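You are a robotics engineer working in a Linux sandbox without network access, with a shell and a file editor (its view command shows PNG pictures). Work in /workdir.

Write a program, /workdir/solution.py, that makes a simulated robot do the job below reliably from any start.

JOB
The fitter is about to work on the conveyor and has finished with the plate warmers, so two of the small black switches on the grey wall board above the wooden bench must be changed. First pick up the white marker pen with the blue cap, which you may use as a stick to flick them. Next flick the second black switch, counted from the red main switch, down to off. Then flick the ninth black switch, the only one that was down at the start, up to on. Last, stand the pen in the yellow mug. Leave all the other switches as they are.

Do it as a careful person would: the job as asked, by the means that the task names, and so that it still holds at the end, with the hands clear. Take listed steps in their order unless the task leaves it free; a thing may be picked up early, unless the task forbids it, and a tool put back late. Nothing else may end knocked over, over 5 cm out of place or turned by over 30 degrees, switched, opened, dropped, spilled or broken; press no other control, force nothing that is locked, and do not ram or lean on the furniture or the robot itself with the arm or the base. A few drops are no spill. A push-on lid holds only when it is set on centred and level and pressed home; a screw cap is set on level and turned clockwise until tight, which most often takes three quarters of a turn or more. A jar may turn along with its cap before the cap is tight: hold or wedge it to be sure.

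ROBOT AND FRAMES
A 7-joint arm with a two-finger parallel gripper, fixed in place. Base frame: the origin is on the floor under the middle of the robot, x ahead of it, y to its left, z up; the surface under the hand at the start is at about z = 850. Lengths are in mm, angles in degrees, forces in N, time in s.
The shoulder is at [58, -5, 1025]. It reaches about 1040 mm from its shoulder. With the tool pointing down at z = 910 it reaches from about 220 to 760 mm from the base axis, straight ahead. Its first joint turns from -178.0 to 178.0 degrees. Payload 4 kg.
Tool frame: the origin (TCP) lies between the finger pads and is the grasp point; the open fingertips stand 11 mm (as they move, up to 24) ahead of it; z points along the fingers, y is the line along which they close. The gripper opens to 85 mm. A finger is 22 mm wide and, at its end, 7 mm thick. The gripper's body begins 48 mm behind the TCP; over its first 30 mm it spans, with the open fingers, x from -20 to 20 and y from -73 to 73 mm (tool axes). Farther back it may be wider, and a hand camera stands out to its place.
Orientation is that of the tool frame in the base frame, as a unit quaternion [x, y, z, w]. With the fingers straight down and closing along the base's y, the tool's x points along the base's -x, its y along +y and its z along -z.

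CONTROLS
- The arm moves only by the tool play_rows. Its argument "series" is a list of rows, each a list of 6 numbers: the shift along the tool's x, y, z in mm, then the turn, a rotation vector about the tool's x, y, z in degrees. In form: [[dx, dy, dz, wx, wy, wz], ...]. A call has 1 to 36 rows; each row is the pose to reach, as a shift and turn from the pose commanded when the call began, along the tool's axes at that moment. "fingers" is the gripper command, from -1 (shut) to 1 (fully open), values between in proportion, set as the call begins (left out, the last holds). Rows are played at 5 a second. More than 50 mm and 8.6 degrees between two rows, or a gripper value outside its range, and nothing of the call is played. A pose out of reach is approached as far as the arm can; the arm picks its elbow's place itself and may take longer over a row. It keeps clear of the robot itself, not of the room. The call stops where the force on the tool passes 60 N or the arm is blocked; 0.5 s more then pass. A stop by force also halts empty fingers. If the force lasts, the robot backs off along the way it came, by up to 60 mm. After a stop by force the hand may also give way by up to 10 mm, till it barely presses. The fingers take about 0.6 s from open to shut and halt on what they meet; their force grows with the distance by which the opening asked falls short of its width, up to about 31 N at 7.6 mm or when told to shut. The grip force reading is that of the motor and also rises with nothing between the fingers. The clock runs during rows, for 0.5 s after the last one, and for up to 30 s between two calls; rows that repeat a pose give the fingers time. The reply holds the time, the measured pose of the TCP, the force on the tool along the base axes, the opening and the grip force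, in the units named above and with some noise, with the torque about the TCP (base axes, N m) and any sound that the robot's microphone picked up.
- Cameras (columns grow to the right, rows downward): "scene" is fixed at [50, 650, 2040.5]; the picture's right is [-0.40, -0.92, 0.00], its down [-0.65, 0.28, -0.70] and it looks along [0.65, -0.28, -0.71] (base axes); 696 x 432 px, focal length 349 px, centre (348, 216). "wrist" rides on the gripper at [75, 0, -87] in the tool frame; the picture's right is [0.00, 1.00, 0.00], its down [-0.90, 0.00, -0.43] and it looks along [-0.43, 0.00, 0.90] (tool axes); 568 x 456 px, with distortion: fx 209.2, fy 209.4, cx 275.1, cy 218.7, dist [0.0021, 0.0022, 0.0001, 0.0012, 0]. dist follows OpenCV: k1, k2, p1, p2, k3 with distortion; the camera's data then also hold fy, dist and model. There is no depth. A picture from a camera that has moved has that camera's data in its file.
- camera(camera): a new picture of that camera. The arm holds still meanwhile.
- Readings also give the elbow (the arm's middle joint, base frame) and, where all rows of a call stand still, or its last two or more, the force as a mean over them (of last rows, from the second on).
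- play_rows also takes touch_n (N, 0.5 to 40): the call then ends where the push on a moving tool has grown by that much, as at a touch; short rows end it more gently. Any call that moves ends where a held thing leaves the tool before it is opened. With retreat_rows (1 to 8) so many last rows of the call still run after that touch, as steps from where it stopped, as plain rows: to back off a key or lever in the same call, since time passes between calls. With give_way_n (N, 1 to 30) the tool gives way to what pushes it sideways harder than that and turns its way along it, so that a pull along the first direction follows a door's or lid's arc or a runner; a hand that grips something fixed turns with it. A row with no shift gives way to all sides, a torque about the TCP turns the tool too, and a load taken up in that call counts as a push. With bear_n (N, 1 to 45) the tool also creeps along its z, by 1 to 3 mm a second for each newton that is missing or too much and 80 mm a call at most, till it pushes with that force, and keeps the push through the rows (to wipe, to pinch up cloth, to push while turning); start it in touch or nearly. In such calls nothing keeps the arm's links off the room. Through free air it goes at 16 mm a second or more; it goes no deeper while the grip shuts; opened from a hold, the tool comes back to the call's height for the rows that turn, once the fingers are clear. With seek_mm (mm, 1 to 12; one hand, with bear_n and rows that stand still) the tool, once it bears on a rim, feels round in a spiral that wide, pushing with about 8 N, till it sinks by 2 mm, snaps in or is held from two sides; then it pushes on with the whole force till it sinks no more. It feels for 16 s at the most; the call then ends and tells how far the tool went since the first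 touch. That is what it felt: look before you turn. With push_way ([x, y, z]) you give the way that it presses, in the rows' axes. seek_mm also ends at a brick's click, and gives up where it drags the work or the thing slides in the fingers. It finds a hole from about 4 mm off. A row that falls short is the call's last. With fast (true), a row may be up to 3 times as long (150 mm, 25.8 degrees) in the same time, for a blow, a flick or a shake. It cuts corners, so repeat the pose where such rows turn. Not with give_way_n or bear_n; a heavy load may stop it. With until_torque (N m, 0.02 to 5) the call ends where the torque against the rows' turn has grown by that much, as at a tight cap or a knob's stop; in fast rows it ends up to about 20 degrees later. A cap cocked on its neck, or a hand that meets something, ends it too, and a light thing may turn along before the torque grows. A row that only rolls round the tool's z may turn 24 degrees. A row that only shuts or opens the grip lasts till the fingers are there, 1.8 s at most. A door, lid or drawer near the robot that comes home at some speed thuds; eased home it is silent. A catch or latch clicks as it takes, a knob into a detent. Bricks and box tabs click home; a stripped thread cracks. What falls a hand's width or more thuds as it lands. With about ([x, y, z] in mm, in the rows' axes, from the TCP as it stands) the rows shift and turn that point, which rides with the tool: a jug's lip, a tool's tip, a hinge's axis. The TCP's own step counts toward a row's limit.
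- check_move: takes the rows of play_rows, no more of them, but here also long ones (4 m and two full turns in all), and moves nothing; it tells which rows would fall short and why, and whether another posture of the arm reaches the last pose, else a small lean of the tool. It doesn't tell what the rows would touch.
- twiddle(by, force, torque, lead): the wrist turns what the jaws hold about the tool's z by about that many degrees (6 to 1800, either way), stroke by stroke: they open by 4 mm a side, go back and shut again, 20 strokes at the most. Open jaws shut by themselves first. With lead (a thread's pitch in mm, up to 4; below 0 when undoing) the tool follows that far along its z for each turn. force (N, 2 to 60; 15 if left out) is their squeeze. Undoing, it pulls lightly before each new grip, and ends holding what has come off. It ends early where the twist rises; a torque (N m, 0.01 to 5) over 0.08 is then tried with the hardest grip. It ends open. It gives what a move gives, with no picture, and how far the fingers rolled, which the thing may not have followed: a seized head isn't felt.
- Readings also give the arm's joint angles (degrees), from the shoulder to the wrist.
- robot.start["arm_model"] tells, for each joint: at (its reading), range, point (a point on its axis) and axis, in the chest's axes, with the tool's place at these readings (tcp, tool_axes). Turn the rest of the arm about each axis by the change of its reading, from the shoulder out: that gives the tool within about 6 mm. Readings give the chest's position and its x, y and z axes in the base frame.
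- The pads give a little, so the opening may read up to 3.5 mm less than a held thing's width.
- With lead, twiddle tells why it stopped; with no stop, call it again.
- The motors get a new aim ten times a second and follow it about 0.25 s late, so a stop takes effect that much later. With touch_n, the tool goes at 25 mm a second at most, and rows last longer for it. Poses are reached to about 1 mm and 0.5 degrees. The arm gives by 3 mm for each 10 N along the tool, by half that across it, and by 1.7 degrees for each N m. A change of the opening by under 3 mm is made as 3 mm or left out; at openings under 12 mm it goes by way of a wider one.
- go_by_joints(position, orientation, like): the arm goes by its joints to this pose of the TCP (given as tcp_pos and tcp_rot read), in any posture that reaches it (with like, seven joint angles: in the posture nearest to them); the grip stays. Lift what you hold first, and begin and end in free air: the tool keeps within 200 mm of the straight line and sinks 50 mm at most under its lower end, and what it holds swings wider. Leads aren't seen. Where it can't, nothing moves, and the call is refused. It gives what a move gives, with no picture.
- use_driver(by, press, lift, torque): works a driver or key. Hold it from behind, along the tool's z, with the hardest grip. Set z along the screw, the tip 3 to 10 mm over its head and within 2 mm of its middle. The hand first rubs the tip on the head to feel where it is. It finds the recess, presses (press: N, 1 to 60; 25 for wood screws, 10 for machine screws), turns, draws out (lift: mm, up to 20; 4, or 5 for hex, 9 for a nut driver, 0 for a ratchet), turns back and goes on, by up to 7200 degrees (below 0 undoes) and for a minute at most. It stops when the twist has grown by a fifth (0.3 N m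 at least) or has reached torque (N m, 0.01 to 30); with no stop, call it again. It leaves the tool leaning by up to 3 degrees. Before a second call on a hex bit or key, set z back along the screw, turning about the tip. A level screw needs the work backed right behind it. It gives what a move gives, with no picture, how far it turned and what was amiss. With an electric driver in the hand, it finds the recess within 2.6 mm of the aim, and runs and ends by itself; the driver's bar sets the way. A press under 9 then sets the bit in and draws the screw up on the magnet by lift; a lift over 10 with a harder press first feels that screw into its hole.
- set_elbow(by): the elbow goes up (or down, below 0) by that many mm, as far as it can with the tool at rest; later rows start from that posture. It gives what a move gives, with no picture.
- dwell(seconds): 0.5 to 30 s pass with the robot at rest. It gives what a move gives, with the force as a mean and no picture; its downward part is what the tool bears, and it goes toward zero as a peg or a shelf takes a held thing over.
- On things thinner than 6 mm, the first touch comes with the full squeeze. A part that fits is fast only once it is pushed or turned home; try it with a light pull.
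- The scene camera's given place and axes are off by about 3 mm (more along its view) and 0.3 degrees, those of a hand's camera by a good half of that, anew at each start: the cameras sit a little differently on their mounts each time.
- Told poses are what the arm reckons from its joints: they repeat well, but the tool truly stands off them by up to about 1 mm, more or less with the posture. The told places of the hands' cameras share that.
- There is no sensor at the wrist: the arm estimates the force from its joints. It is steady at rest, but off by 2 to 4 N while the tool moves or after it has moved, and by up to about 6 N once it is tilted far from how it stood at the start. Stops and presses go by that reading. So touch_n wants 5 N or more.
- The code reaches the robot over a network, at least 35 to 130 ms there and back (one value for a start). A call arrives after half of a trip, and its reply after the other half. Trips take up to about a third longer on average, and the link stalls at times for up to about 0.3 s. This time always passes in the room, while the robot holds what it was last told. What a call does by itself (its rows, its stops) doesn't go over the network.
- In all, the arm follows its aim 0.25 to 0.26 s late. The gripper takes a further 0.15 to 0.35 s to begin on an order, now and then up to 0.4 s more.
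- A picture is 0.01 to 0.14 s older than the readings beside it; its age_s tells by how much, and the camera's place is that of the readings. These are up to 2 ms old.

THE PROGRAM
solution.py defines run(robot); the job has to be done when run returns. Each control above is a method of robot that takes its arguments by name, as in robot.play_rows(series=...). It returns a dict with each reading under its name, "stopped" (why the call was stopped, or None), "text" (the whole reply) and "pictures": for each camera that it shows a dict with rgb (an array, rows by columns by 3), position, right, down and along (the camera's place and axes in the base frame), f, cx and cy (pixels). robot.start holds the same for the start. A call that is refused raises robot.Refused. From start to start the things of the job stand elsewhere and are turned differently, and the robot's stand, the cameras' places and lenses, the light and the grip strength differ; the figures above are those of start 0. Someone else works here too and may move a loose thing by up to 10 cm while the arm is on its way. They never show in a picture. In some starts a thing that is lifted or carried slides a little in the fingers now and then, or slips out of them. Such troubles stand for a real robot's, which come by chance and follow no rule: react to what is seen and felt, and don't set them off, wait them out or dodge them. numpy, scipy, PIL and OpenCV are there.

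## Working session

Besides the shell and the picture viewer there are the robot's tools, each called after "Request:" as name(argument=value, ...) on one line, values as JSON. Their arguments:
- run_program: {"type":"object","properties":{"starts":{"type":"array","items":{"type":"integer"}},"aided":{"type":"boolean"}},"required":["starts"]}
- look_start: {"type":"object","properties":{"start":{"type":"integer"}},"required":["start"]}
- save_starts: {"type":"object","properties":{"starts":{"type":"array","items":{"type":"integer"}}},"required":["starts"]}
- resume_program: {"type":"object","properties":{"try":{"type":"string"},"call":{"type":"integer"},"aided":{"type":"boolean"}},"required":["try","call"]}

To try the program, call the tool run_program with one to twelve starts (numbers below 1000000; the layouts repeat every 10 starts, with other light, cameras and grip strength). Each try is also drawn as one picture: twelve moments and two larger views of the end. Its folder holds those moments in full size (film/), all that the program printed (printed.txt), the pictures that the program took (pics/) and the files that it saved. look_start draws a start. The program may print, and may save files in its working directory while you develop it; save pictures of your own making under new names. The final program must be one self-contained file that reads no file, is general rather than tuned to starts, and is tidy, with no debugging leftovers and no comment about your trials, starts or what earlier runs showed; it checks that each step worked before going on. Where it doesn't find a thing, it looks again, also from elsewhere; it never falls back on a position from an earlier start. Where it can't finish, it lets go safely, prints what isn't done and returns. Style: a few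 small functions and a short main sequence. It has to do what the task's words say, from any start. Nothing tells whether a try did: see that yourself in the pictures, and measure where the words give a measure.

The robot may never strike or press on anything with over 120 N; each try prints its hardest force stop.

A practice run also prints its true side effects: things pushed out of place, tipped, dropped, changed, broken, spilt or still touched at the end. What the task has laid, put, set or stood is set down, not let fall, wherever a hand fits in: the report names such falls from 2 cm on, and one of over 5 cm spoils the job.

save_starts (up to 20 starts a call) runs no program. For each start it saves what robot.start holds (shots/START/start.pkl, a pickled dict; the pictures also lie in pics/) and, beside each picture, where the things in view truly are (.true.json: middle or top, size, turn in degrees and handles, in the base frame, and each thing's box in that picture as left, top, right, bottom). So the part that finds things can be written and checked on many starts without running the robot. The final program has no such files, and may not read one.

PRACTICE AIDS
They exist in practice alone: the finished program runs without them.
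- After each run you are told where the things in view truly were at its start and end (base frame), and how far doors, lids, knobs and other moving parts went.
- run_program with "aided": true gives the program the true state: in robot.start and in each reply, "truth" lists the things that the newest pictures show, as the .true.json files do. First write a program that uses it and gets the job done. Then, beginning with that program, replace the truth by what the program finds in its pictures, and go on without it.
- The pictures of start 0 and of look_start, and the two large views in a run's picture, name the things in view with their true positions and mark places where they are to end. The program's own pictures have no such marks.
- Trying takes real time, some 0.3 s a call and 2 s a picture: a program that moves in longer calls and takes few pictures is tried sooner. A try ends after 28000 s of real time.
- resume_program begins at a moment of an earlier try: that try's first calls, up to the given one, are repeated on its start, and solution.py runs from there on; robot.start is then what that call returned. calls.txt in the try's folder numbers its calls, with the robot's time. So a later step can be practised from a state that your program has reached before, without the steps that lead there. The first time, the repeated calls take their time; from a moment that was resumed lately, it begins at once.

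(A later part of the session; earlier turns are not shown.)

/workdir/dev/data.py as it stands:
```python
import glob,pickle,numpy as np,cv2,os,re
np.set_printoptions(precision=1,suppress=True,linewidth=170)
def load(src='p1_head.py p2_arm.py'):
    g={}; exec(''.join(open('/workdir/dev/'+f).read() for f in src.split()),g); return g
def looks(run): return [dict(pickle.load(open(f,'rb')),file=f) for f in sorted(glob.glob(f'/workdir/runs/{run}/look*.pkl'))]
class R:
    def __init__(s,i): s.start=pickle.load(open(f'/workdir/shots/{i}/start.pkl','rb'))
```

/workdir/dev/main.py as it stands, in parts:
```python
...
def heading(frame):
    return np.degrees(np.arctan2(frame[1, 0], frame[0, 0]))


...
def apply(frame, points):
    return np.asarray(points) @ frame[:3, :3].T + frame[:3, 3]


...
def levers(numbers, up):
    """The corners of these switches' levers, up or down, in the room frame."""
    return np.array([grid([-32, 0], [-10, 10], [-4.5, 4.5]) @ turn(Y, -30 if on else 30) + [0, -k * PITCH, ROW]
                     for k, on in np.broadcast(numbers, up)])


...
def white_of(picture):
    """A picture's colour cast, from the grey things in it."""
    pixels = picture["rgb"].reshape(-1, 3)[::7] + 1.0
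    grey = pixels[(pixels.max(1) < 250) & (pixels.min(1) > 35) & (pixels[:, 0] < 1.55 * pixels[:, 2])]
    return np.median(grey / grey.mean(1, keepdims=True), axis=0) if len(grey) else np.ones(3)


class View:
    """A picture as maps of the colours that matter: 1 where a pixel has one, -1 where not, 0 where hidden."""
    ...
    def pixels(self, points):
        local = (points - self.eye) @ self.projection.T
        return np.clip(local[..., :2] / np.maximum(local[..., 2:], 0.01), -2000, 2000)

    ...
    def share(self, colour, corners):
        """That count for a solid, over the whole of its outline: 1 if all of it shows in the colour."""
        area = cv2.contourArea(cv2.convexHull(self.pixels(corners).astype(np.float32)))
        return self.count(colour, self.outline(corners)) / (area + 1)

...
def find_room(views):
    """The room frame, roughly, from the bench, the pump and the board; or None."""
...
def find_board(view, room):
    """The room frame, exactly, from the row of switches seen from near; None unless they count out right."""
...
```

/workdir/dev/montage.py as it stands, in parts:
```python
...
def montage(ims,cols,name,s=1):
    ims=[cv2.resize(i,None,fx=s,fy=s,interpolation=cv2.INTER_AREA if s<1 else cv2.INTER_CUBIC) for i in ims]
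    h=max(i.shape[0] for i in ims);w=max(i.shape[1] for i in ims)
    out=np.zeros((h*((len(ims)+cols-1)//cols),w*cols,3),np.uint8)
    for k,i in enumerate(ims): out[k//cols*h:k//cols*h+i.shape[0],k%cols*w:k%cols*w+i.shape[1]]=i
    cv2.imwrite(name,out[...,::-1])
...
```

Request:
run_program(starts=[1000,1001,1002,1003,1004,1005,1006,1007,1008,1009])

```text
start 1000: the program ran to its end; ended at 164 s after 111 calls; force stops 0; side effects: none; picture: runs/019_start1000/film.png
truly, at the start (base frame, mm): marker pen middle [436.0, -65.0, 859.0], turned -153.0 degrees; conveyor breaker middle [650.0, 334.0, 1443.0], turned to 60.0 degrees (shut 0.0, open 60.0); warmers breaker middle [650.0, -72.0, 1427.0], turned to -0.0 degrees (shut 0.0, open 60.0); mug middle [382.0, 186.0, 896.0], turned 53.0 degrees; test pump lever middle [580.0, -173.0, 1160.0], turned to -0.0 degrees (shut 0.0, open 30.0); cold tap middle [599.0, 235.0, 936.0], turned -90.0 degrees; standpipe middle [430.0, 345.0, 985.0], turned 0.0 degrees; hot tap middle [599.0, 345.0, 936.0], turned -90.0 degrees; cutlery breaker middle [650.0, 102.0, 1443.0], turned to 60.0 degrees (shut 0.0, open 60.0); lift breaker middle [650.0, 44.0, 1443.0], turned to 60.0 degrees (shut 0.0, open 60.0); glasswashers breaker middle [650.0, 160.0, 1443.0], turned to 60.0 degrees (shut 0.0, open 60.0); potwash breaker middle [650.0, -14.0, 1443.0], turned to 60.0 degrees (shut 0.0, open 60.0); standpipe middle [430.0, 420.0, 985.0], turned 0.0 degrees; extractor breaker middle [650.0, 218.0, 1443.0], turned to 60.0 degrees (shut 0.0, open 60.0); water pump pliers middle [260.0, -99.0, 858.0], turned 85.0 degrees; disposer breaker middle [650.0, 276.0, 1443.0], turned to 60.0 degrees (shut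 0.0, open 60.0)
truly, at the end (base frame, mm): marker pen middle [371.0, 186.0, 920.0], turned -86.0 degrees; conveyor breaker middle [650.0, 334.0, 1427.0], turned to -0.0 degrees (shut 0.0, open 60.0); warmers breaker middle [650.0, -72.0, 1443.0], turned to 60.0 degrees (shut 0.0, open 60.0); mug middle [382.0, 186.0, 896.0], turned 52.0 degrees; water pump pliers middle [260.0, -99.0, 858.0], turned 85.0 degrees; test pump lever middle [580.0, -173.0, 1160.0], turned to -0.0 degrees (shut 0.0, open 30.0); standpipe middle [430.0, 345.0, 985.0], turned 0.0 degrees; cold tap middle [599.0, 235.0, 936.0], turned -90.0 degrees; test pump bleed switch middle [489.0, -270.0, 900.0], turned to -0.0 degrees (shut 0.0, open 90.0); standpipe middle [430.0, 420.0, 985.0], turned 0.0 degrees
truly, parts that move: conveyor breaker turns from 0 (shut) to 60 (open) degrees: 60 at the start, -0 to 60 on the way, -0 at the end; warmers breaker turns from 0 (shut) to 60 (open) degrees: -0 at the start, -0 to 60 on the way, 60 at the end; test pump lever turns from 0 (shut) to 30 (open) degrees: -0 at the start, -0 to -0 on the way, -0 at the end; cutlery breaker turns from 0 (shut) to 60 (open) degrees: 60 at the start, 60 to 60 on the way, 60 at the end; lift breaker turns from 0 (shut) to 60 (open) degrees: 60 at the start, 60 to 60 on the way, 60 at the end; glasswashers breaker turns from 0 (shut) to 60 (open) degrees: 60 at the start, 60 to 60 on the way, 60 at the end; potwash breaker turns from 0 (shut) to 60 (open) degrees: 60 at the start, 60 to 60 on the way, 60 at the end; extractor breaker turns from 0 (shut) to 60 (open) degrees: 60 at the start, 60 to 60 on the way, 60 at the end
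Done: second switch off, ninth switch on, pen in the mug.

start 1001: the program ran to its end; ended at 169 s after 111 calls; force stops 0; side effects: none; picture: runs/019_start1001/film.png
truly, at the start (base frame, mm): marker pen middle [473.0, 116.0, 859.0], turned -123.0 degrees; conveyor breaker middle [700.0, 334.0, 1443.0], turned to 60.0 degrees (shut 0.0, open 60.0); warmers breaker middle [700.0, -72.0, 1427.0], turned to -0.0 degrees (shut 0.0, open 60.0); mug middle [334.0, 394.0, 896.0], turned 165.0 degrees; test pump lever middle [630.0, -173.0, 1160.0], turned to -0.0 degrees (shut 0.0, open 30.0); test pump bleed switch middle [539.0, -270.0, 900.0], turned to -0.0 degrees (shut 0.0, open 90.0); water pump pliers middle [310.0, -99.0, 858.0], turned 85.0 degrees; bench breaker middle [700.0, -130.0, 1443.0], turned to 60.0 degrees (shut 0.0, open 60.0); potwash breaker middle [700.0, -14.0, 1443.0], turned to 60.0 degrees (shut 0.0, open 60.0); crushers breaker middle [700.0, -188.0, 1443.0], turned to 60.0 degrees (shut 0.0, open 60.0); tape measure middle [320.0, -350.0, 883.0], turned -60.0 degrees; lift breaker middle [700.0, 44.0, 1443.0], turned to 60.0 degrees (shut 0.0, open 60.0); baler breaker middle [700.0, -246.0, 1443.0], turned to 60.0 degrees (shut 0.0, open 60.0); cold tap middle [649.0, 235.0, 936.0], turned -90.0 degrees; cutlery breaker middle [700.0, 102.0, 1443.0], turned to 60.0 degrees (shut 0.0, open 60.0)
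truly, at the end (base frame, mm): marker pen middle [343.0, 405.0, 922.0], turned -67.0 degrees; conveyor breaker middle [700.0, 334.0, 1427.0], turned to -0.0 degrees (shut 0.0, open 60.0); warmers breaker middle [700.0, -72.0, 1443.0], turned to 60.0 degrees (shut 0.0, open 60.0); mug middle [334.0, 394.0, 896.0], turned 165.0 degrees; standpipe middle [480.0, 345.0, 985.0], turned 0.0 degrees; standpipe middle [480.0, 420.0, 985.0], turned 0.0 degrees; standpipe middle [480.0, 495.0, 985.0], turned 0.0 degrees; cold tap middle [649.0, 235.0, 936.0], turned -90.0 degrees; standpipe middle [480.0, 570.0, 985.0], turned 0.0 degrees; hot tap middle [649.0, 345.0, 936.0], turned -90.0 degrees; cold tap middle [649.0, 455.0, 936.0], turned -90.0 degrees; water pump pliers middle [310.0, -99.0, 858.0], turned 85.0 degrees
truly, parts that move: conveyor breaker turns from 0 (shut) to 60 (open) degrees: 60 at the start, -0 to 60 on the way, -0 at the end; warmers breaker turns from 0 (shut) to 60 (open) degrees: -0 at the start, -0 to 60 on the way, 60 at the end; test pump lever turns from 0 (shut) to 30 (open) degrees: -0 at the start, -0 to -0 on the way, -0 at the end; test pump bleed switch turns from 0 (shut) to 90 (open) degrees: -0 at the start, -0 to -0 on the way, -0 at the end; bench breaker turns from 0 (shut) to 60 (open) degrees: 60 at the start, 60 to 60 on the way, 60 at the end; potwash breaker turns from 0 (shut) to 60 (open) degrees: 60 at the start, 60 to 60 on the way, 60 at the end; crushers breaker turns from 0 (shut) to 60 (open) degrees: 60 at the start, 60 to 60 on the way, 60 at the end; lift breaker turns from 0 (shut) to 60 (open) degrees: 60 at the start, 60 to 60 on the way, 60 at the end
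Done: second switch off, ninth switch on, pen in the mug.

start 1002: the program ran to its end; ended at 162 s after 110 calls; force stops 0; side effects: none; picture: runs/019_start1002/film.png
truly, at the start (base frame, mm): marker pen middle [66.0, -461.0, 859.0], turned -161.0 degrees; conveyor breaker middle [434.0, -650.0, 1443.0], turned to 60.0 degrees (shut 0.0, open 60.0); warmers breaker middle [28.0, -650.0, 1427.0], turned to -0.0 degrees (shut 0.0, open 60.0); mug middle [449.0, -274.0, 896.0], turned 102.0 degrees; standpipe middle [445.0, -430.0, 985.0], turned -90.0 degrees; standpipe middle [520.0, -430.0, 985.0], turned -90.0 degrees
truly, at the end (base frame, mm): marker pen middle [468.0, -290.0, 921.0], turned -164.0 degrees; conveyor breaker middle [434.0, -650.0, 1427.0], turned to 0.0 degrees (shut 0.0, open 60.0); warmers breaker middle [28.0, -650.0, 1443.0], turned to 60.0 degrees (shut 0.0, open 60.0); mug middle [449.0, -274.0, 896.0], turned 102.0 degrees; standpipe middle [445.0, -430.0, 985.0], turned -90.0 degrees; standpipe middle [520.0, -430.0, 985.0], turned -90.0 degrees; standpipe middle [595.0, -430.0, 985.0], turned -90.0 degrees; standpipe middle [670.0, -430.0, 985.0], turned -90.0 degrees
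truly, parts that move: conveyor breaker turns from 0 (shut) to 60 (open) degrees: 60 at the start, 0 to 60 on the way, 0 at the end; warmers breaker turns from 0 (shut) to 60 (open) degrees: -0 at the start, -0 to 60 on the way, 60 at the end; main breaker turns from 0 (shut) to 60 (open) degrees: 60 at the start, 60 to 60 on the way, 60 at the end; dishwasher breaker turns from 0 (shut) to 60 (open) degrees: 60 at the start, 60 to 60 on the way, 60 at the end; disposer breaker turns from 0 (shut) to 60 (open) degrees: 60 at the start, 60 to 60 on the way, 60 at the end; extractor breaker turns from 0 (shut) to 60 (open) degrees: 60 at the start, 60 to 60 on the way, 60 at the end; glasswashers breaker turns from 0 (shut) to 60 (open) degrees: 60 at the start, 60 to 60 on the way, 60 at the end; cutlery breaker turns from 0 (shut) to 60 (open) degrees: 60 at the start, 60 to 60 on the way, 60 at the end
Done: second switch off, ninth switch on, pen in the mug.

start 1003: the program ran to its end; ended at 166 s after 110 calls; force stops 0; side effects: none; picture: runs/019_start1003/film.png
truly, at the start (base frame, mm): marker pen middle [498.0, 17.0, 859.0], turned 168.0 degrees; conveyor breaker middle [750.0, 234.0, 1443.0], turned to 60.0 degrees (shut 0.0, open 60.0); warmers breaker middle [750.0, -172.0, 1427.0], turned to -0.0 degrees (shut 0.0, open 60.0); mug middle [381.0, 301.0, 896.0], turned 163.0 degrees; standpipe middle [530.0, 245.0, 985.0], turned 0.0 degrees; standpipe middle [530.0, 320.0, 985.0], turned 0.0 degrees; water pump pliers middle [360.0, -199.0, 858.0], turned 85.0 degrees; cold tap middle [699.0, 135.0, 936.0], turned -90.0 degrees; standpipe middle [530.0, 395.0, 985.0], turned 0.0 degrees; test pump lever middle [680.0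, -273.0, 1160.0], turned to -0.0 degrees (shut 0.0, open 30.0)
truly, at the end (base frame, mm): marker pen middle [404.0, 312.0, 921.0], turned -99.0 degrees; conveyor breaker middle [750.0, 234.0, 1427.0], turned to -0.0 degrees (shut 0.0, open 60.0); warmers breaker middle [750.0, -172.0, 1443.0], turned to 60.0 degrees (shut 0.0, open 60.0); mug middle [381.0, 301.0, 896.0], turned 163.0 degrees; standpipe middle [530.0, 245.0, 985.0], turned 0.0 degrees; standpipe middle [530.0, 320.0, 985.0], turned 0.0 degrees; standpipe middle [530.0, 395.0, 985.0], turned 0.0 degrees; cold tap middle [699.0, 135.0, 936.0], turned -90.0 degrees; standpipe middle [530.0, 470.0, 985.0], turned 0.0 degrees; hot tap middle [699.0, 245.0, 936.0], turned -90.0 degrees; cold tap middle [699.0, 355.0, 936.0], turned -90.0 degrees; water pump pliers middle [360.0, -199.0, 858.0], turned 85.0 degrees
truly, parts that move: conveyor breaker turns from 0 (shut) to 60 (open) degrees: 60 at the start, -0 to 60 on the way, -0 at the end; warmers breaker turns from 0 (shut) to 60 (open) degrees: -0 at the start, -0 to 60 on the way, 60 at the end; test pump lever turns from 0 (shut) to 30 (open) degrees: -0 at the start, -0 to -0 on the way, -0 at the end; extractor breaker turns from 0 (shut) to 60 (open) degrees: 60 at the start, 60 to 60 on the way, 60 at the end; disposer breaker turns from 0 (shut) to 60 (open) degrees: 60 at the start, 60 to 60 on the way, 60 at the end; glasswashers breaker turns from 0 (shut) to 60 (open) degrees: 60 at the start, 60 to 60 on the way, 60 at the end; cutlery breaker turns from 0 (shut) to 60 (open) degrees: 60 at the start, 60 to 60 on the way, 60 at the end; dishwasher breaker turns from 0 (shut) to 60 (open) degrees: 60 at the start, 60 to 60 on the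 way, 60 at the end
Done: second switch off, ninth switch on, pen in the mug.

start 1004: the program ran to its end; ended at 166 s after 114 calls; force stops 0; side effects: none; picture: runs/019_start1004/film.png
truly, at the start (base frame, mm): marker pen middle [428.0, 183.0, 859.0], turned -37.0 degrees; conveyor breaker middle [650.0, 434.0, 1443.0], turned to 60.0 degrees (shut 0.0, open 60.0); warmers breaker middle [650.0, 28.0, 1427.0], turned to -0.0 degrees (shut 0.0, open 60.0); mug middle [443.0, 311.0, 896.0], turned 71.0 degrees; test pump lever middle [580.0, -73.0, 1160.0], turned to -0.0 degrees (shut 0.0, open 30.0); water pump pliers middle [260.0, 1.0, 858.0], turned 85.0 degrees; test pump bleed switch middle [489.0, -170.0, 900.0], turned to -0.0 degrees (shut 0.0, open 90.0); tape measure middle [270.0, -250.0, 883.0], turned -60.0 degrees; bench breaker middle [650.0, -30.0, 1443.0], turned to 60.0 degrees (shut 0.0, open 60.0); crushers breaker middle [650.0, -88.0, 1443.0], turned to 60.0 degrees (shut 0.0, open 60.0); baler breaker middle [650.0, -146.0, 1443.0], turned to 60.0 degrees (shut 0.0, open 60.0); potwash breaker middle [650.0, 86.0, 1443.0], turned to 60.0 degrees (shut 0.0, open 60.0)
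truly, at the end (base frame, mm): marker pen middle [452.0, 289.0, 920.0], turned 161.0 degrees; conveyor breaker middle [650.0, 434.0, 1427.0], turned to -0.0 degrees (shut 0.0, open 60.0); warmers breaker middle [650.0, 28.0, 1443.0], turned to 60.0 degrees (shut 0.0, open 60.0); mug middle [443.0, 311.0, 896.0], turned 71.0 degrees; test pump lever middle [580.0, -73.0, 1160.0], turned to -0.0 degrees (shut 0.0, open 30.0); cold tap middle [599.0, 335.0, 936.0], turned -90.0 degrees; standpipe middle [430.0, 445.0, 985.0], turned 0.0 degrees; water pump pliers middle [260.0, 1.0, 858.0], turned 85.0 degrees; hot tap middle [599.0, 445.0, 936.0], turned -90.0 degrees; test pump bleed switch middle [489.0, -170.0, 900.0], turned to -0.0 degrees (shut 0.0, open 90.0); lift breaker middle [650.0, 144.0, 1443.0], turned to 60.0 degrees (shut 0.0, open 60.0); cutlery breaker middle [650.0, 202.0, 1443.0], turned to 60.0 degrees (shut 0.0, open 60.0); standpipe middle [430.0, 520.0, 985.0], turned 0.0 degrees; potwash breaker middle [650.0, 86.0, 1443.0], turned to 60.0 degrees (shut 0.0, open 60.0); glasswashers breaker middle [650.0, 260.0, 1443.0], turned to 60.0 degrees (shut 0.0, open 60.0); extractor breaker middle [650.0, 318.0, 1443.0], turned to 60.0 degrees (shut 0.0, open 60.0)
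truly, parts that move: conveyor breaker turns from 0 (shut) to 60 (open) degrees: 60 at the start, -0 to 60 on the way, -0 at the end; warmers breaker turns from 0 (shut) to 60 (open) degrees: -0 at the start, -0 to 60 on the way, 60 at the end; test pump lever turns from 0 (shut) to 30 (open) degrees: -0 at the start, -0 to -0 on the way, -0 at the end; test pump bleed switch turns from 0 (shut) to 90 (open) degrees: -0 at the start, -0 to -0 on the way, -0 at the end; bench breaker turns from 0 (shut) to 60 (open) degrees: 60 at the start, 60 to 60 on the way, 60 at the end; crushers breaker turns from 0 (shut) to 60 (open) degrees: 60 at the start, 60 to 60 on the way, 60 at the end; baler breaker turns from 0 (shut) to 60 (open) degrees: 60 at the start, 60 to 60 on the way, 60 at the end; potwash breaker turns from 0 (shut) to 60 (open) degrees: 60 at the start, 60 to 60 on the way, 60 at the end
Done: second switch off, ninth switch on, pen in the mug.

start 1005: the program ran to its end; ended at 198 s after 128 calls; force stops 0; side effects: none; picture: runs/019_start1005/film.png
truly, at the start (base frame, mm): marker pen middle [475.0, 32.0, 859.0], turned -4.0 degrees; conveyor breaker middle [750.0, 234.0, 1443.0], turned to 60.0 degrees (shut 0.0, open 60.0); warmers breaker middle [750.0, -172.0, 1427.0], turned to -0.0 degrees (shut 0.0, open 60.0); mug middle [417.0, 285.0, 896.0], turned 137.0 degrees; standpipe middle [530.0, 245.0, 985.0], turned 0.0 degrees; standpipe middle [530.0, 320.0, 985.0], turned 0.0 degrees; water pump pliers middle [360.0, -199.0, 858.0], turned 85.0 degrees; cold tap middle [699.0, 135.0, 936.0], turned -90.0 degrees; standpipe middle [530.0, 395.0, 985.0], turned 0.0 degrees; test pump lever middle [680.0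, -273.0, 1160.0], turned to -0.0 degrees (shut 0.0, open 30.0)
truly, at the end (base frame, mm): marker pen middle [430.0, 288.0, 921.0], turned -98.0 degrees; conveyor breaker middle [750.0, 234.0, 1427.0], turned to -0.0 degrees (shut 0.0, open 60.0); warmers breaker middle [750.0, -172.0, 1443.0], turned to 60.0 degrees (shut 0.0, open 60.0); mug middle [417.0, 285.0, 896.0], turned 137.0 degrees; standpipe middle [530.0, 245.0, 985.0], turned 0.0 degrees; standpipe middle [530.0, 320.0, 985.0], turned 0.0 degrees; standpipe middle [530.0, 395.0, 985.0], turned 0.0 degrees; standpipe middle [530.0, 470.0, 985.0], turned 0.0 degrees; cold tap middle [699.0, 135.0, 936.0], turned -90.0 degrees; hot tap middle [699.0, 245.0, 936.0], turned -90.0 degrees; water pump pliers middle [360.0, -199.0, 858.0], turned 85.0 degrees
truly, parts that move: conveyor breaker turns from 0 (shut) to 60 (open) degrees: 60 at the start, -0 to 60 on the way, -0 at the end; warmers breaker turns from 0 (shut) to 60 (open) degrees: -0 at the start, -0 to 60 on the way, 60 at the end; test pump lever turns from 0 (shut) to 30 (open) degrees: -0 at the start, -0 to -0 on the way, -0 at the end; disposer breaker turns from 0 (shut) to 60 (open) degrees: 60 at the start, 60 to 60 on the way, 60 at the end; extractor breaker turns from 0 (shut) to 60 (open) degrees: 60 at the start, 60 to 60 on the way, 60 at the end; glasswashers breaker turns from 0 (shut) to 60 (open) degrees: 60 at the start, 60 to 60 on the way, 60 at the end; cutlery breaker turns from 0 (shut) to 60 (open) degrees: 60 at the start, 60 to 60 on the way, 60 at the end; lift breaker turns from 0 (shut) to 60 (open) degrees: 60 at the start, 60 to 60 on the way, 60 at the end
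Trouble: the pen sits badly in the fingers.
Done: second switch off, ninth switch on, pen in the mug.

start 1006: the program ran to its end; ended at 172 s after 114 calls; force stops 0; side effects: none; picture: runs/019_start1006/film.png
truly, at the start (base frame, mm): marker pen middle [515.0, -67.0, 859.0], turned 78.0 degrees; conveyor breaker middle [750.0, 284.0, 1443.0], turned to 60.0 degrees (shut 0.0, open 60.0); warmers breaker middle [750.0, -122.0, 1427.0], turned to -0.0 degrees (shut 0.0, open 60.0); mug middle [382.0, 234.0, 896.0], turned 127.0 degrees; standpipe middle [530.0, 295.0, 985.0], turned 0.0 degrees; cold tap middle [699.0, 185.0, 936.0], turned -90.0 degrees; test pump lever middle [680.0, -223.0, 1160.0], turned to -0.0 degrees (shut 0.0, open 30.0); standpipe middle [530.0, 370.0, 985.0], turned 0.0 degrees; water pump pliers middle [360.0, -149.0, 858.0], turned 85.0 degrees; hot tap middle [699.0, 295.0, 936.0], turned -90.0 degrees; cutlery breaker middle [750.0, 52.0, 1443.0], turned to 60.0 degrees (shut 0.0, open 60.0); glasswashers breaker middle [750.0, 110.0, 1443.0], turned to 60.0 degrees (shut 0.0, open 60.0); lift breaker middle [750.0, -6.0, 1443.0], turned to 60.0 degrees (shut 0.0, open 60.0); extractor breaker middle [750.0, 168.0, 1443.0], turned to 60.0 degrees (shut 0.0, open 60.0); potwash breaker middle [750.0, -64.0, 1443.0], turned to 60.0 degrees (shut 0.0, open 60.0); standpipe middle [530.0, 445.0, 985.0], turned 0.0 degrees
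truly, at the end (base frame, mm): marker pen middle [396.0, 234.0, 920.0], turned -92.0 degrees; conveyor breaker middle [750.0, 284.0, 1427.0], turned to -0.0 degrees (shut 0.0, open 60.0); warmers breaker middle [750.0, -122.0, 1443.0], turned to 60.0 degrees (shut 0.0, open 60.0); mug middle [382.0, 234.0, 896.0], turned 127.0 degrees; standpipe middle [530.0, 295.0, 985.0], turned 0.0 degrees; water pump pliers middle [360.0, -149.0, 858.0], turned 85.0 degrees; standpipe middle [530.0, 370.0, 985.0], turned 0.0 degrees; cold tap middle [699.0, 185.0, 936.0], turned -90.0 degrees; test pump lever middle [680.0, -223.0, 1160.0], turned to -0.0 degrees (shut 0.0, open 30.0); standpipe middle [530.0, 445.0, 985.0], turned 0.0 degrees; hot tap middle [699.0, 295.0, 936.0], turned -90.0 degrees
truly, parts that move: conveyor breaker turns from 0 (shut) to 60 (open) degrees: 60 at the start, -0 to 60 on the way, -0 at the end; warmers breaker turns from 0 (shut) to 60 (open) degrees: -0 at the start, -0 to 60 on the way, 60 at the end; test pump lever turns from 0 (shut) to 30 (open) degrees: -0 at the start, -0 to -0 on the way, -0 at the end; cutlery breaker turns from 0 (shut) to 60 (open) degrees: 60 at the start, 60 to 60 on the way, 60 at the end; glasswashers breaker turns from 0 (shut) to 60 (open) degrees: 60 at the start, 60 to 60 on the way, 60 at the end; lift breaker turns from 0 (shut) to 60 (open) degrees: 60 at the start, 60 to 60 on the way, 60 at the end; extractor breaker turns from 0 (shut) to 60 (open) degrees: 60 at the start, 60 to 60 on the way, 60 at the end; potwash breaker turns from 0 (shut) to 60 (open) degrees: 60 at the start, 60 to 60 on the way, 60 at the end
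Done: second switch off, ninth switch on, pen in the mug.

start 1007: the program ran to its end; ended at 168 s after 110 calls; force stops 0; side effects: none; picture: runs/019_start1007/film.png
truly, at the start (base frame, mm): marker pen middle [479.0, -18.0, 859.0], turned 112.0 degrees; conveyor breaker middle [700.0, 284.0, 1443.0], turned to 60.0 degrees (shut 0.0, open 60.0); warmers breaker middle [700.0, -122.0, 1427.0], turned to -0.0 degrees (shut 0.0, open 60.0); mug middle [430.0, 164.0, 896.0], turned 102.0 degrees; standpipe middle [480.0, 295.0, 985.0], turned 0.0 degrees; cold tap middle [649.0, 185.0, 936.0], turned -90.0 degrees; test pump lever middle [630.0, -223.0, 1160.0], turned to -0.0 degrees (shut 0.0, open 30.0); standpipe middle [480.0, 370.0, 985.0], turned 0.0 degrees; hot tap middle [649.0, 295.0, 936.0], turned -90.0 degrees; cutlery breaker middle [700.0, 52.0, 1443.0], turned to 60.0 degrees (shut 0.0, open 60.0); glasswashers breaker middle [700.0, 110.0, 1443.0], turned to 60.0 degrees (shut 0.0, open 60.0); lift breaker middle [700.0, -6.0, 1443.0], turned to 60.0 degrees (shut 0.0, open 60.0); water pump pliers middle [310.0, -149.0, 858.0], turned 85.0 degrees; extractor breaker middle [700.0, 168.0, 1443.0], turned to 60.0 degrees (shut 0.0, open 60.0); potwash breaker middle [700.0, -64.0, 1443.0], turned to 60.0 degrees (shut 0.0, open 60.0); disposer breaker middle [700.0, 226.0, 1443.0], turned to 60.0 degrees (shut 0.0, open 60.0)
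truly, at the end (base frame, mm): marker pen middle [431.0, 162.0, 921.0], turned -90.0 degrees; conveyor breaker middle [700.0, 284.0, 1427.0], turned to -0.0 degrees (shut 0.0, open 60.0); warmers breaker middle [700.0, -122.0, 1443.0], turned to 60.0 degrees (shut 0.0, open 60.0); mug middle [430.0, 164.0, 896.0], turned 101.0 degrees; standpipe middle [480.0, 295.0, 985.0], turned 0.0 degrees; water pump pliers middle [310.0, -149.0, 858.0], turned 85.0 degrees; standpipe middle [480.0, 370.0, 985.0], turned 0.0 degrees; cold tap middle [649.0, 185.0, 936.0], turned -90.0 degrees; test pump lever middle [630.0, -223.0, 1160.0], turned to -0.0 degrees (shut 0.0, open 30.0); standpipe middle [480.0, 445.0, 985.0], turned 0.0 degrees
truly, parts that move: conveyor breaker turns from 0 (shut) to 60 (open) degrees: 60 at the start, -0 to 60 on the way, -0 at the end; warmers breaker turns from 0 (shut) to 60 (open) degrees: -0 at the start, -0 to 60 on the way, 60 at the end; test pump lever turns from 0 (shut) to 30 (open) degrees: -0 at the start, -0 to -0 on the way, -0 at the end; cutlery breaker turns from 0 (shut) to 60 (open) degrees: 60 at the start, 60 to 60 on the way, 60 at the end; glasswashers breaker turns from 0 (shut) to 60 (open) degrees: 60 at the start, 60 to 60 on the way, 60 at the end; lift breaker turns from 0 (shut) to 60 (open) degrees: 60 at the start, 60 to 60 on the way, 60 at the end; extractor breaker turns from 0 (shut) to 60 (open) degrees: 60 at the start, 60 to 60 on the way, 60 at the end; potwash breaker turns from 0 (shut) to 60 (open) degrees: 60 at the start, 60 to 60 on the way, 60 at the end
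Done: second switch off, ninth switch on, pen in the mug.

start 1008: the program ran to its end; ended at 151 s after 103 calls; force stops 0; side effects: none; picture: runs/019_start1008/film.png
truly, at the start (base frame, mm): marker pen middle [499.0, -7.0, 859.0], turned 37.0 degrees; conveyor breaker middle [750.0, 234.0, 1443.0], turned to 60.0 degrees (shut 0.0, open 60.0); warmers breaker middle [750.0, -172.0, 1427.0], turned to -0.0 degrees (shut 0.0, open 60.0); mug middle [418.0, 230.0, 896.0], turned 44.0 degrees; standpipe middle [530.0, 245.0, 985.0], turned 0.0 degrees; water pump pliers middle [360.0, -199.0, 858.0], turned 85.0 degrees; standpipe middle [530.0, 320.0, 985.0], turned 0.0 degrees; cold tap middle [699.0, 135.0, 936.0], turned -90.0 degrees; test pump lever middle [680.0, -273.0, 1160.0], turned to -0.0 degrees (shut 0.0, open 30.0); standpipe middle [530.0, 395.0, 985.0], turned 0.0 degrees
truly, at the end (base frame, mm): marker pen middle [409.0, 234.0, 921.0], turned -87.0 degrees; conveyor breaker middle [750.0, 234.0, 1427.0], turned to -0.0 degrees (shut 0.0, open 60.0); warmers breaker middle [750.0, -172.0, 1443.0], turned to 60.0 degrees (shut 0.0, open 60.0); mug middle [418.0, 230.0, 896.0], turned 44.0 degrees; standpipe middle [530.0, 245.0, 985.0], turned 0.0 degrees; standpipe middle [530.0, 320.0, 985.0], turned 0.0 degrees; standpipe middle [530.0, 395.0, 985.0], turned 0.0 degrees; water pump pliers middle [360.0, -199.0, 858.0], turned 85.0 degrees; cold tap middle [699.0, 135.0, 936.0], turned -90.0 degrees; standpipe middle [530.0, 470.0, 985.0], turned 0.0 degrees; hot tap middle [699.0, 245.0, 936.0], turned -90.0 degrees
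truly, parts that move: conveyor breaker turns from 0 (shut) to 60 (open) degrees: 60 at the start, -0 to 60 on the way, -0 at the end; warmers breaker turns from 0 (shut) to 60 (open) degrees: -0 at the start, -0 to 60 on the way, 60 at the end; test pump lever turns from 0 (shut) to 30 (open) degrees: -0 at the start, -0 to -0 on the way, -0 at the end; extractor breaker turns from 0 (shut) to 60 (open) degrees: 60 at the start, 60 to 60 on the way, 60 at the end; disposer breaker turns from 0 (shut) to 60 (open) degrees: 60 at the start, 60 to 60 on the way, 60 at the end; glasswashers breaker turns from 0 (shut) to 60 (open) degrees: 60 at the start, 60 to 60 on the way, 60 at the end; cutlery breaker turns from 0 (shut) to 60 (open) degrees: 60 at the start, 60 to 60 on the way, 60 at the end; dishwasher breaker turns from 0 (shut) to 60 (open) degrees: 60 at the start, 60 to 60 on the way, 60 at the end
Done: second switch off, ninth switch on, pen in the mug.

start 1009: the program ran to its end; ended at 311 s after 222 calls; force stops 0; side effects: none; picture: runs/019_start1009/film.png
truly, at the start (base frame, mm): marker pen middle [394.0, -229.0, 859.0], turned -56.0 degrees; mug middle [420.0, -21.0, 896.0], turned 133.0 degrees; standpipe middle [548.0, -131.0, 985.0], turned -45.0 degrees; standpipe middle [601.0, -78.0, 985.0], turned -45.0 degrees; standpipe middle [654.0, -25.0, 985.0], turned -45.0 degrees; standpipe middle [707.0, 28.0, 985.0], turned -45.0 degrees; hot tap middle [667.0, -250.0, 936.0], turned -135.0 degrees; cold tap middle [589.0, -328.0, 936.0], turned -135.0 degrees
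truly, at the end (base frame, mm): marker pen middle [442.0, -28.0, 918.0], turned -119.0 degrees; conveyor breaker middle [696.0, -294.0, 1427.0], turned to -0.0 degrees (shut 0.0, open 60.0); mug middle [420.0, -21.0, 896.0], turned 133.0 degrees; standpipe middle [548.0, -131.0, 985.0], turned -45.0 degrees; standpipe middle [601.0, -78.0, 985.0], turned -45.0 degrees; standpipe middle [654.0, -25.0, 985.0], turned -45.0 degrees; standpipe middle [707.0, 28.0, 985.0], turned -45.0 degrees
truly, parts that move: test pump lever turns from 0 (shut) to 30 (open) degrees: -0 at the start, -0 to -0 on the way, -0 at the end; conveyor breaker turns from 0 (shut) to 60 (open) degrees: 60 at the start, -0 to 60 on the way, -0 at the end; warmers breaker turns from 0 (shut) to 60 (open) degrees: -0 at the start, -0 to 60 on the way, 60 at the end; glasswashers breaker turns from 0 (shut) to 60 (open) degrees: 60 at the start, 60 to 60 on the way, 60 at the end; cutlery breaker turns from 0 (shut) to 60 (open) degrees: 60 at the start, 60 to 60 on the way, 60 at the end; extractor breaker turns from 0 (shut) to 60 (open) degrees: 60 at the start, 60 to 60 on the way, 60 at the end; lift breaker turns from 0 (shut) to 60 (open) degrees: 60 at the start, 60 to 60 on the way, 60 at the end; disposer breaker turns from 0 (shut) to 60 (open) degrees: 60 at the start, 60 to 60 on the way, 60 at the end
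Trouble: switch 9 does not go over.
Done: second switch off, ninth switch on, pen in the mug.
```

```bash
cd /workdir/runs/019_start1009 && ls pics | grep png | tr '\n' ' '; cat ../../dev/montage.py; grep -n camera calls.txt | tr '\n' ';'
```

```text
000_scene.png 000_wrist.png 002_wrist.png 004_scene.png 010_wrist.png 018_wrist.png 024_wrist.png 030_wrist.png 036_wrist.png 039_wrist.png 045_wrist.png 052_wrist.png 054_wrist.png 056_wrist.png 077_wrist.png 087_wrist.png 089_wrist.png 092_wrist.png 113_wrist.png 119_wrist.png 121_wrist.png 123_wrist.png 144_wrist.png 149_wrist.png 152_wrist.png 154_wrist.png 173_wrist.png 189_wrist.png 195_wrist.png 200_wrist.png 203_wrist.png 208_wrist.png 214_wrist.png 216_wrist.png 218_wrist.png 237_wrist.png 243_wrist.png 246_wrist.png 249_wrist.png 258_wrist.png import sys
from data import *
def montage(ims,cols,name,s=1):
    ims=[cv2.resize(i,None,fx=s,fy=s,interpolation=cv2.INTER_AREA if s<1 else cv2.INTER_CUBIC) for i in ims]
    h=max(i.shape[0] for i in ims);w=max(i.shape[1] for i in ims)
    out=np.zeros((h*((len(ims)+cols-1)//cols),w*cols,3),np.uint8)
    for k,i in enumerate(ims): out[k//cols*h:k//cols*h+i.shape[0],k%cols*w:k%cols*w+i.shape[1]]=i
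    cv2.imwrite(name,out[...,::-1])
if __name__=='__main__':
    L=looks(sys.argv[1]); ims=[]
    for k,l in enumerate(L):
        im=np.array(l['pic']['rgb']).copy(); cv2.putText(im,f"{k} {l['where']}",(5,440),0,1,(255,0,255),2); ims.append(im)
    montage(ims,4,'/tmp/m.png',.75)
2:2 3.3 s camera;4:4 4.3 s camera;9:9 15.1 s camera;15:15 24.8 s camera;20:20 29.6 s camera;25:25 36.0 s camera;30:30 42.6 s camera;32:32 46.7 s camera;37:37 54.1 s camera;42:42 64.6 s camera;44:44 66.5 s camera;46:46 68.1 s camera;63:63 87.0 s camera;71:71 102.4 s camera;73:73 104.1 s camera;75:75 105.9 s camera;93:93 126.1 s camera;98:98 135.6 s camera;100:100 137.2 s camera;102:102 138.8 s camera;120:120 158.0 s camera;125:125 165.6 s camera;127:127 167.2 s camera;129:129 169.1 s camera;146:146 189.5 s camera;160:160 217.5 s camera;165:165 223.8 s camera;170:170 231.1 s camera;172:172 235.1 s camera;177:177 242.1 s camera;182:182 252.5 s camera;184:184 254.2 s camera;186:186 255.8 s camera;203:203 277.5 s camera;209:209 289.7 s camera;211:211 291.7 s camera;214:214 298.9 s camera;222:222 311.4 s camera;
```

View /workdir/runs/019_start1009/film.png

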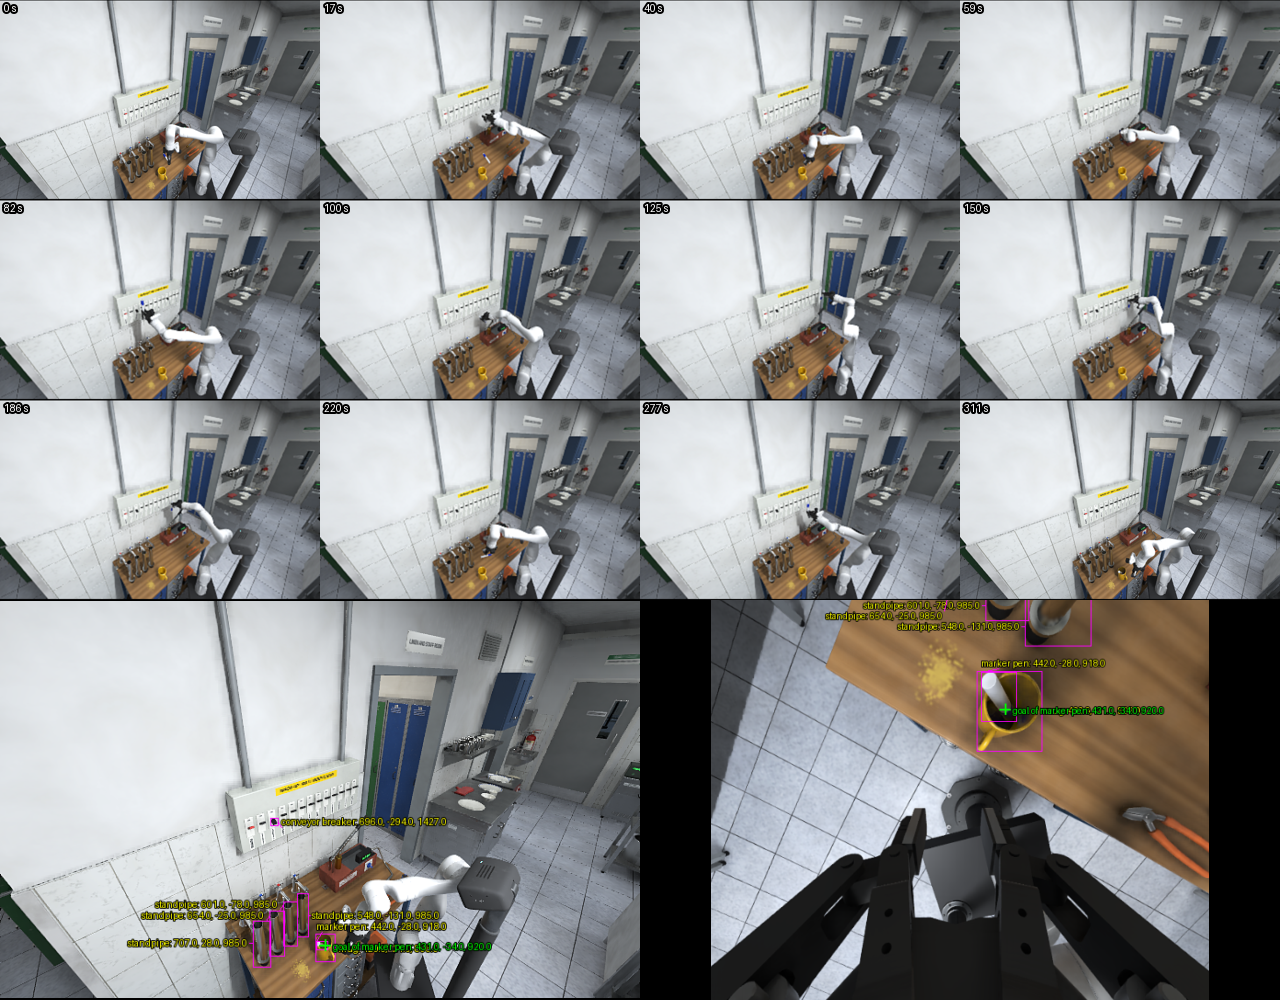

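```bash
cd /workdir/dev && python - <<'EOF'
from montage import *
from PIL import Image
ims=[]
for n in '092 113 123 144 154 173 218 237'.split():
    im=np.array(Image.open(f'../runs/019_start1009/pics/{n}_wrist.png').convert('RGB')); cv2.putText(im,n,(5,440),0,1,(255,0,255),2); ims.append(im)
montage(ims,4,'/tmp/m.png',.8)
EOF
```

```text
(no output)
```

View /tmp/m.png

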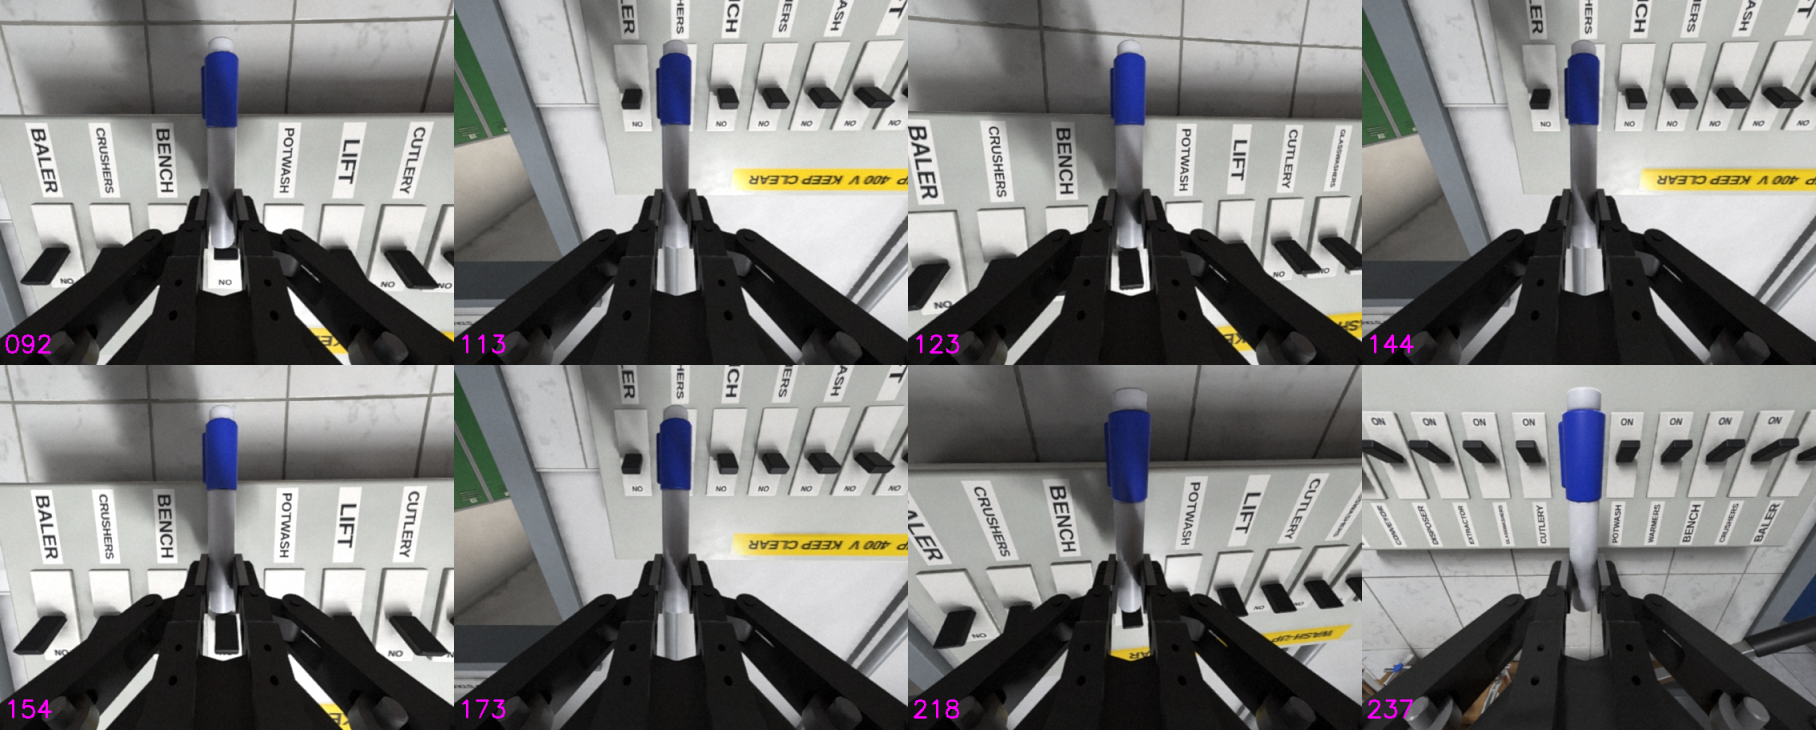

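```bash
cd /workdir/dev && cat ../runs/019_start1009/pics/113_wrist.json; cat > t_sw.py <<'EOF'
import json, numpy as np, cv2, main as m
from PIL import Image
from montage import montage
np.set_printoptions(precision=2, suppress=True)
def pic(run, name):
    d = json.load(open(f'../runs/{run}/pics/{name}.json')); d['rgb'] = np.array(Image.open(f'../runs/{run}/pics/{name}.png').convert('RGB')); return d
if __name__ == '__main__':
    run = '019_start1009'
    white = m.white_of(pic(run, '000_wrist'))
    sc = pic(run, '004_scene')
    room = m.find_room([m.View(sc, m.white_of(sc)), m.View(pic(run, '002_wrist'), white)])
    room = m.find_board(m.View(pic(run, '010_wrist'), white), room)
    print(room, m.heading(room), m.levers([2, 9], False).mean(1) @ room[:3,:3].T + room[:3,3])
    ims = []
    for n in '010 077 113 237'.split():
        p = pic(run, n + '_wrist'); v = m.View(p, white)
        im = p['rgb'].copy(); dk = np.dstack([((v.maps['dark']+1)*127).astype(np.uint8)]*3)
        for k in range(1, 13):
            cs = m.apply(room, m.levers(k, [True, False]))
            print(n, k, np.array([v.share('dark', c) for c in cs]), end='; ')
            for c, col in zip(cs, [(0,255,0),(255,0,0)]):
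                for i in (im, dk): cv2.polylines(i, [cv2.convexHull((16*v.pixels(c)).astype(np.int32))], True, col, 1, shift=4)
        print()
        ims += [im[60:200], dk[60:200]]
    montage(ims, 2, '/tmp/m.png', 1.6)
EOF
python t_sw.py
```

```text
{"position": [166.0, -504.3, 1435.0], "right": [0.7053, 0.7089, -0.0014], "down": [-0.304, 0.3044, 0.9027], "along": [0.6405, -0.6362, 0.4302], "f": 209.2, "cx": 275.1, "cy": 218.7, "fy": 209.4, "dist": [0.0021, 0.0022, 0.0001, 0.0012, 0], "model": "radial", "age_s": 0.047}[[   0.71    0.71    0.    787.69]
 [  -0.71    0.71    0.   -225.21]
 [   0.     -0.      1.      0.  ]
 [   0.      0.      0.      1.  ]] -45.1691418062583 [[ 695.66 -297.16 1427.  ]
 [ 407.73 -583.4  1427.  ]]
010 1 [ 0.66 -0.77]; 010 2 [ 0.67 -0.72]; 010 3 [ 0.67 -0.67]; 010 4 [ 0.53 -0.68]; 010 5 [ 0.56 -0.66]; 010 6 [ 0.72 -0.62]; 010 7 [ 0.73 -0.67]; 010 8 [ 0.63 -0.75]; 010 9 [-0.36  0.75]; 010 10 [ 0.48 -0.8 ]; 010 11 [ 0.14 -0.52]; 010 12 [0. 0.]; 
077 1 [ 0.42 -0.8 ]; 077 2 [-0.18  0.63]; 077 3 [ 0.41 -0.86]; 077 4 [ 0.35 -0.86]; 077 5 [-0.02 -0.32]; 077 6 [0. 0.]; 077 7 [0. 0.]; 077 8 [0. 0.]; 077 9 [0. 0.]; 077 10 [0. 0.]; 077 11 [0. 0.]; 077 12 [0. 0.]; 
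113 1 [0. 0.]; 113 2 [0. 0.]; 113 3 [0. 0.]; 113 4 [0. 0.]; 113 5 [0. 0.]; 113 6 [-0.35 -0.05]; 113 7 [-0.26 -0.3 ]; 113 8 [-0.18 -0.31]; 113 9 [-0.17 -0.29]; 113 10 [-0.16 -0.29]; 113 11 [-1.08 -1.08]; 113 12 [ 0.06 -0.44]; 
237 1 [0. 0.]; 237 2 [-0.06 -0.1 ]; 237 3 [ 0.47 -0.6 ]; 237 4 [ 0.52 -0.56]; 237 5 [ 0.52 -0.55]; 237 6 [ 0.47 -0.45]; 237 7 [-1.09 -1.09]; 237 8 [ 0.49 -0.57]; 237 9 [ 0.5  -0.59]; 237 10 [ 0.53 -0.62]; 237 11 [ 0.46 -0.68]; 237 12 [ 0.22 -0.22]; 
```

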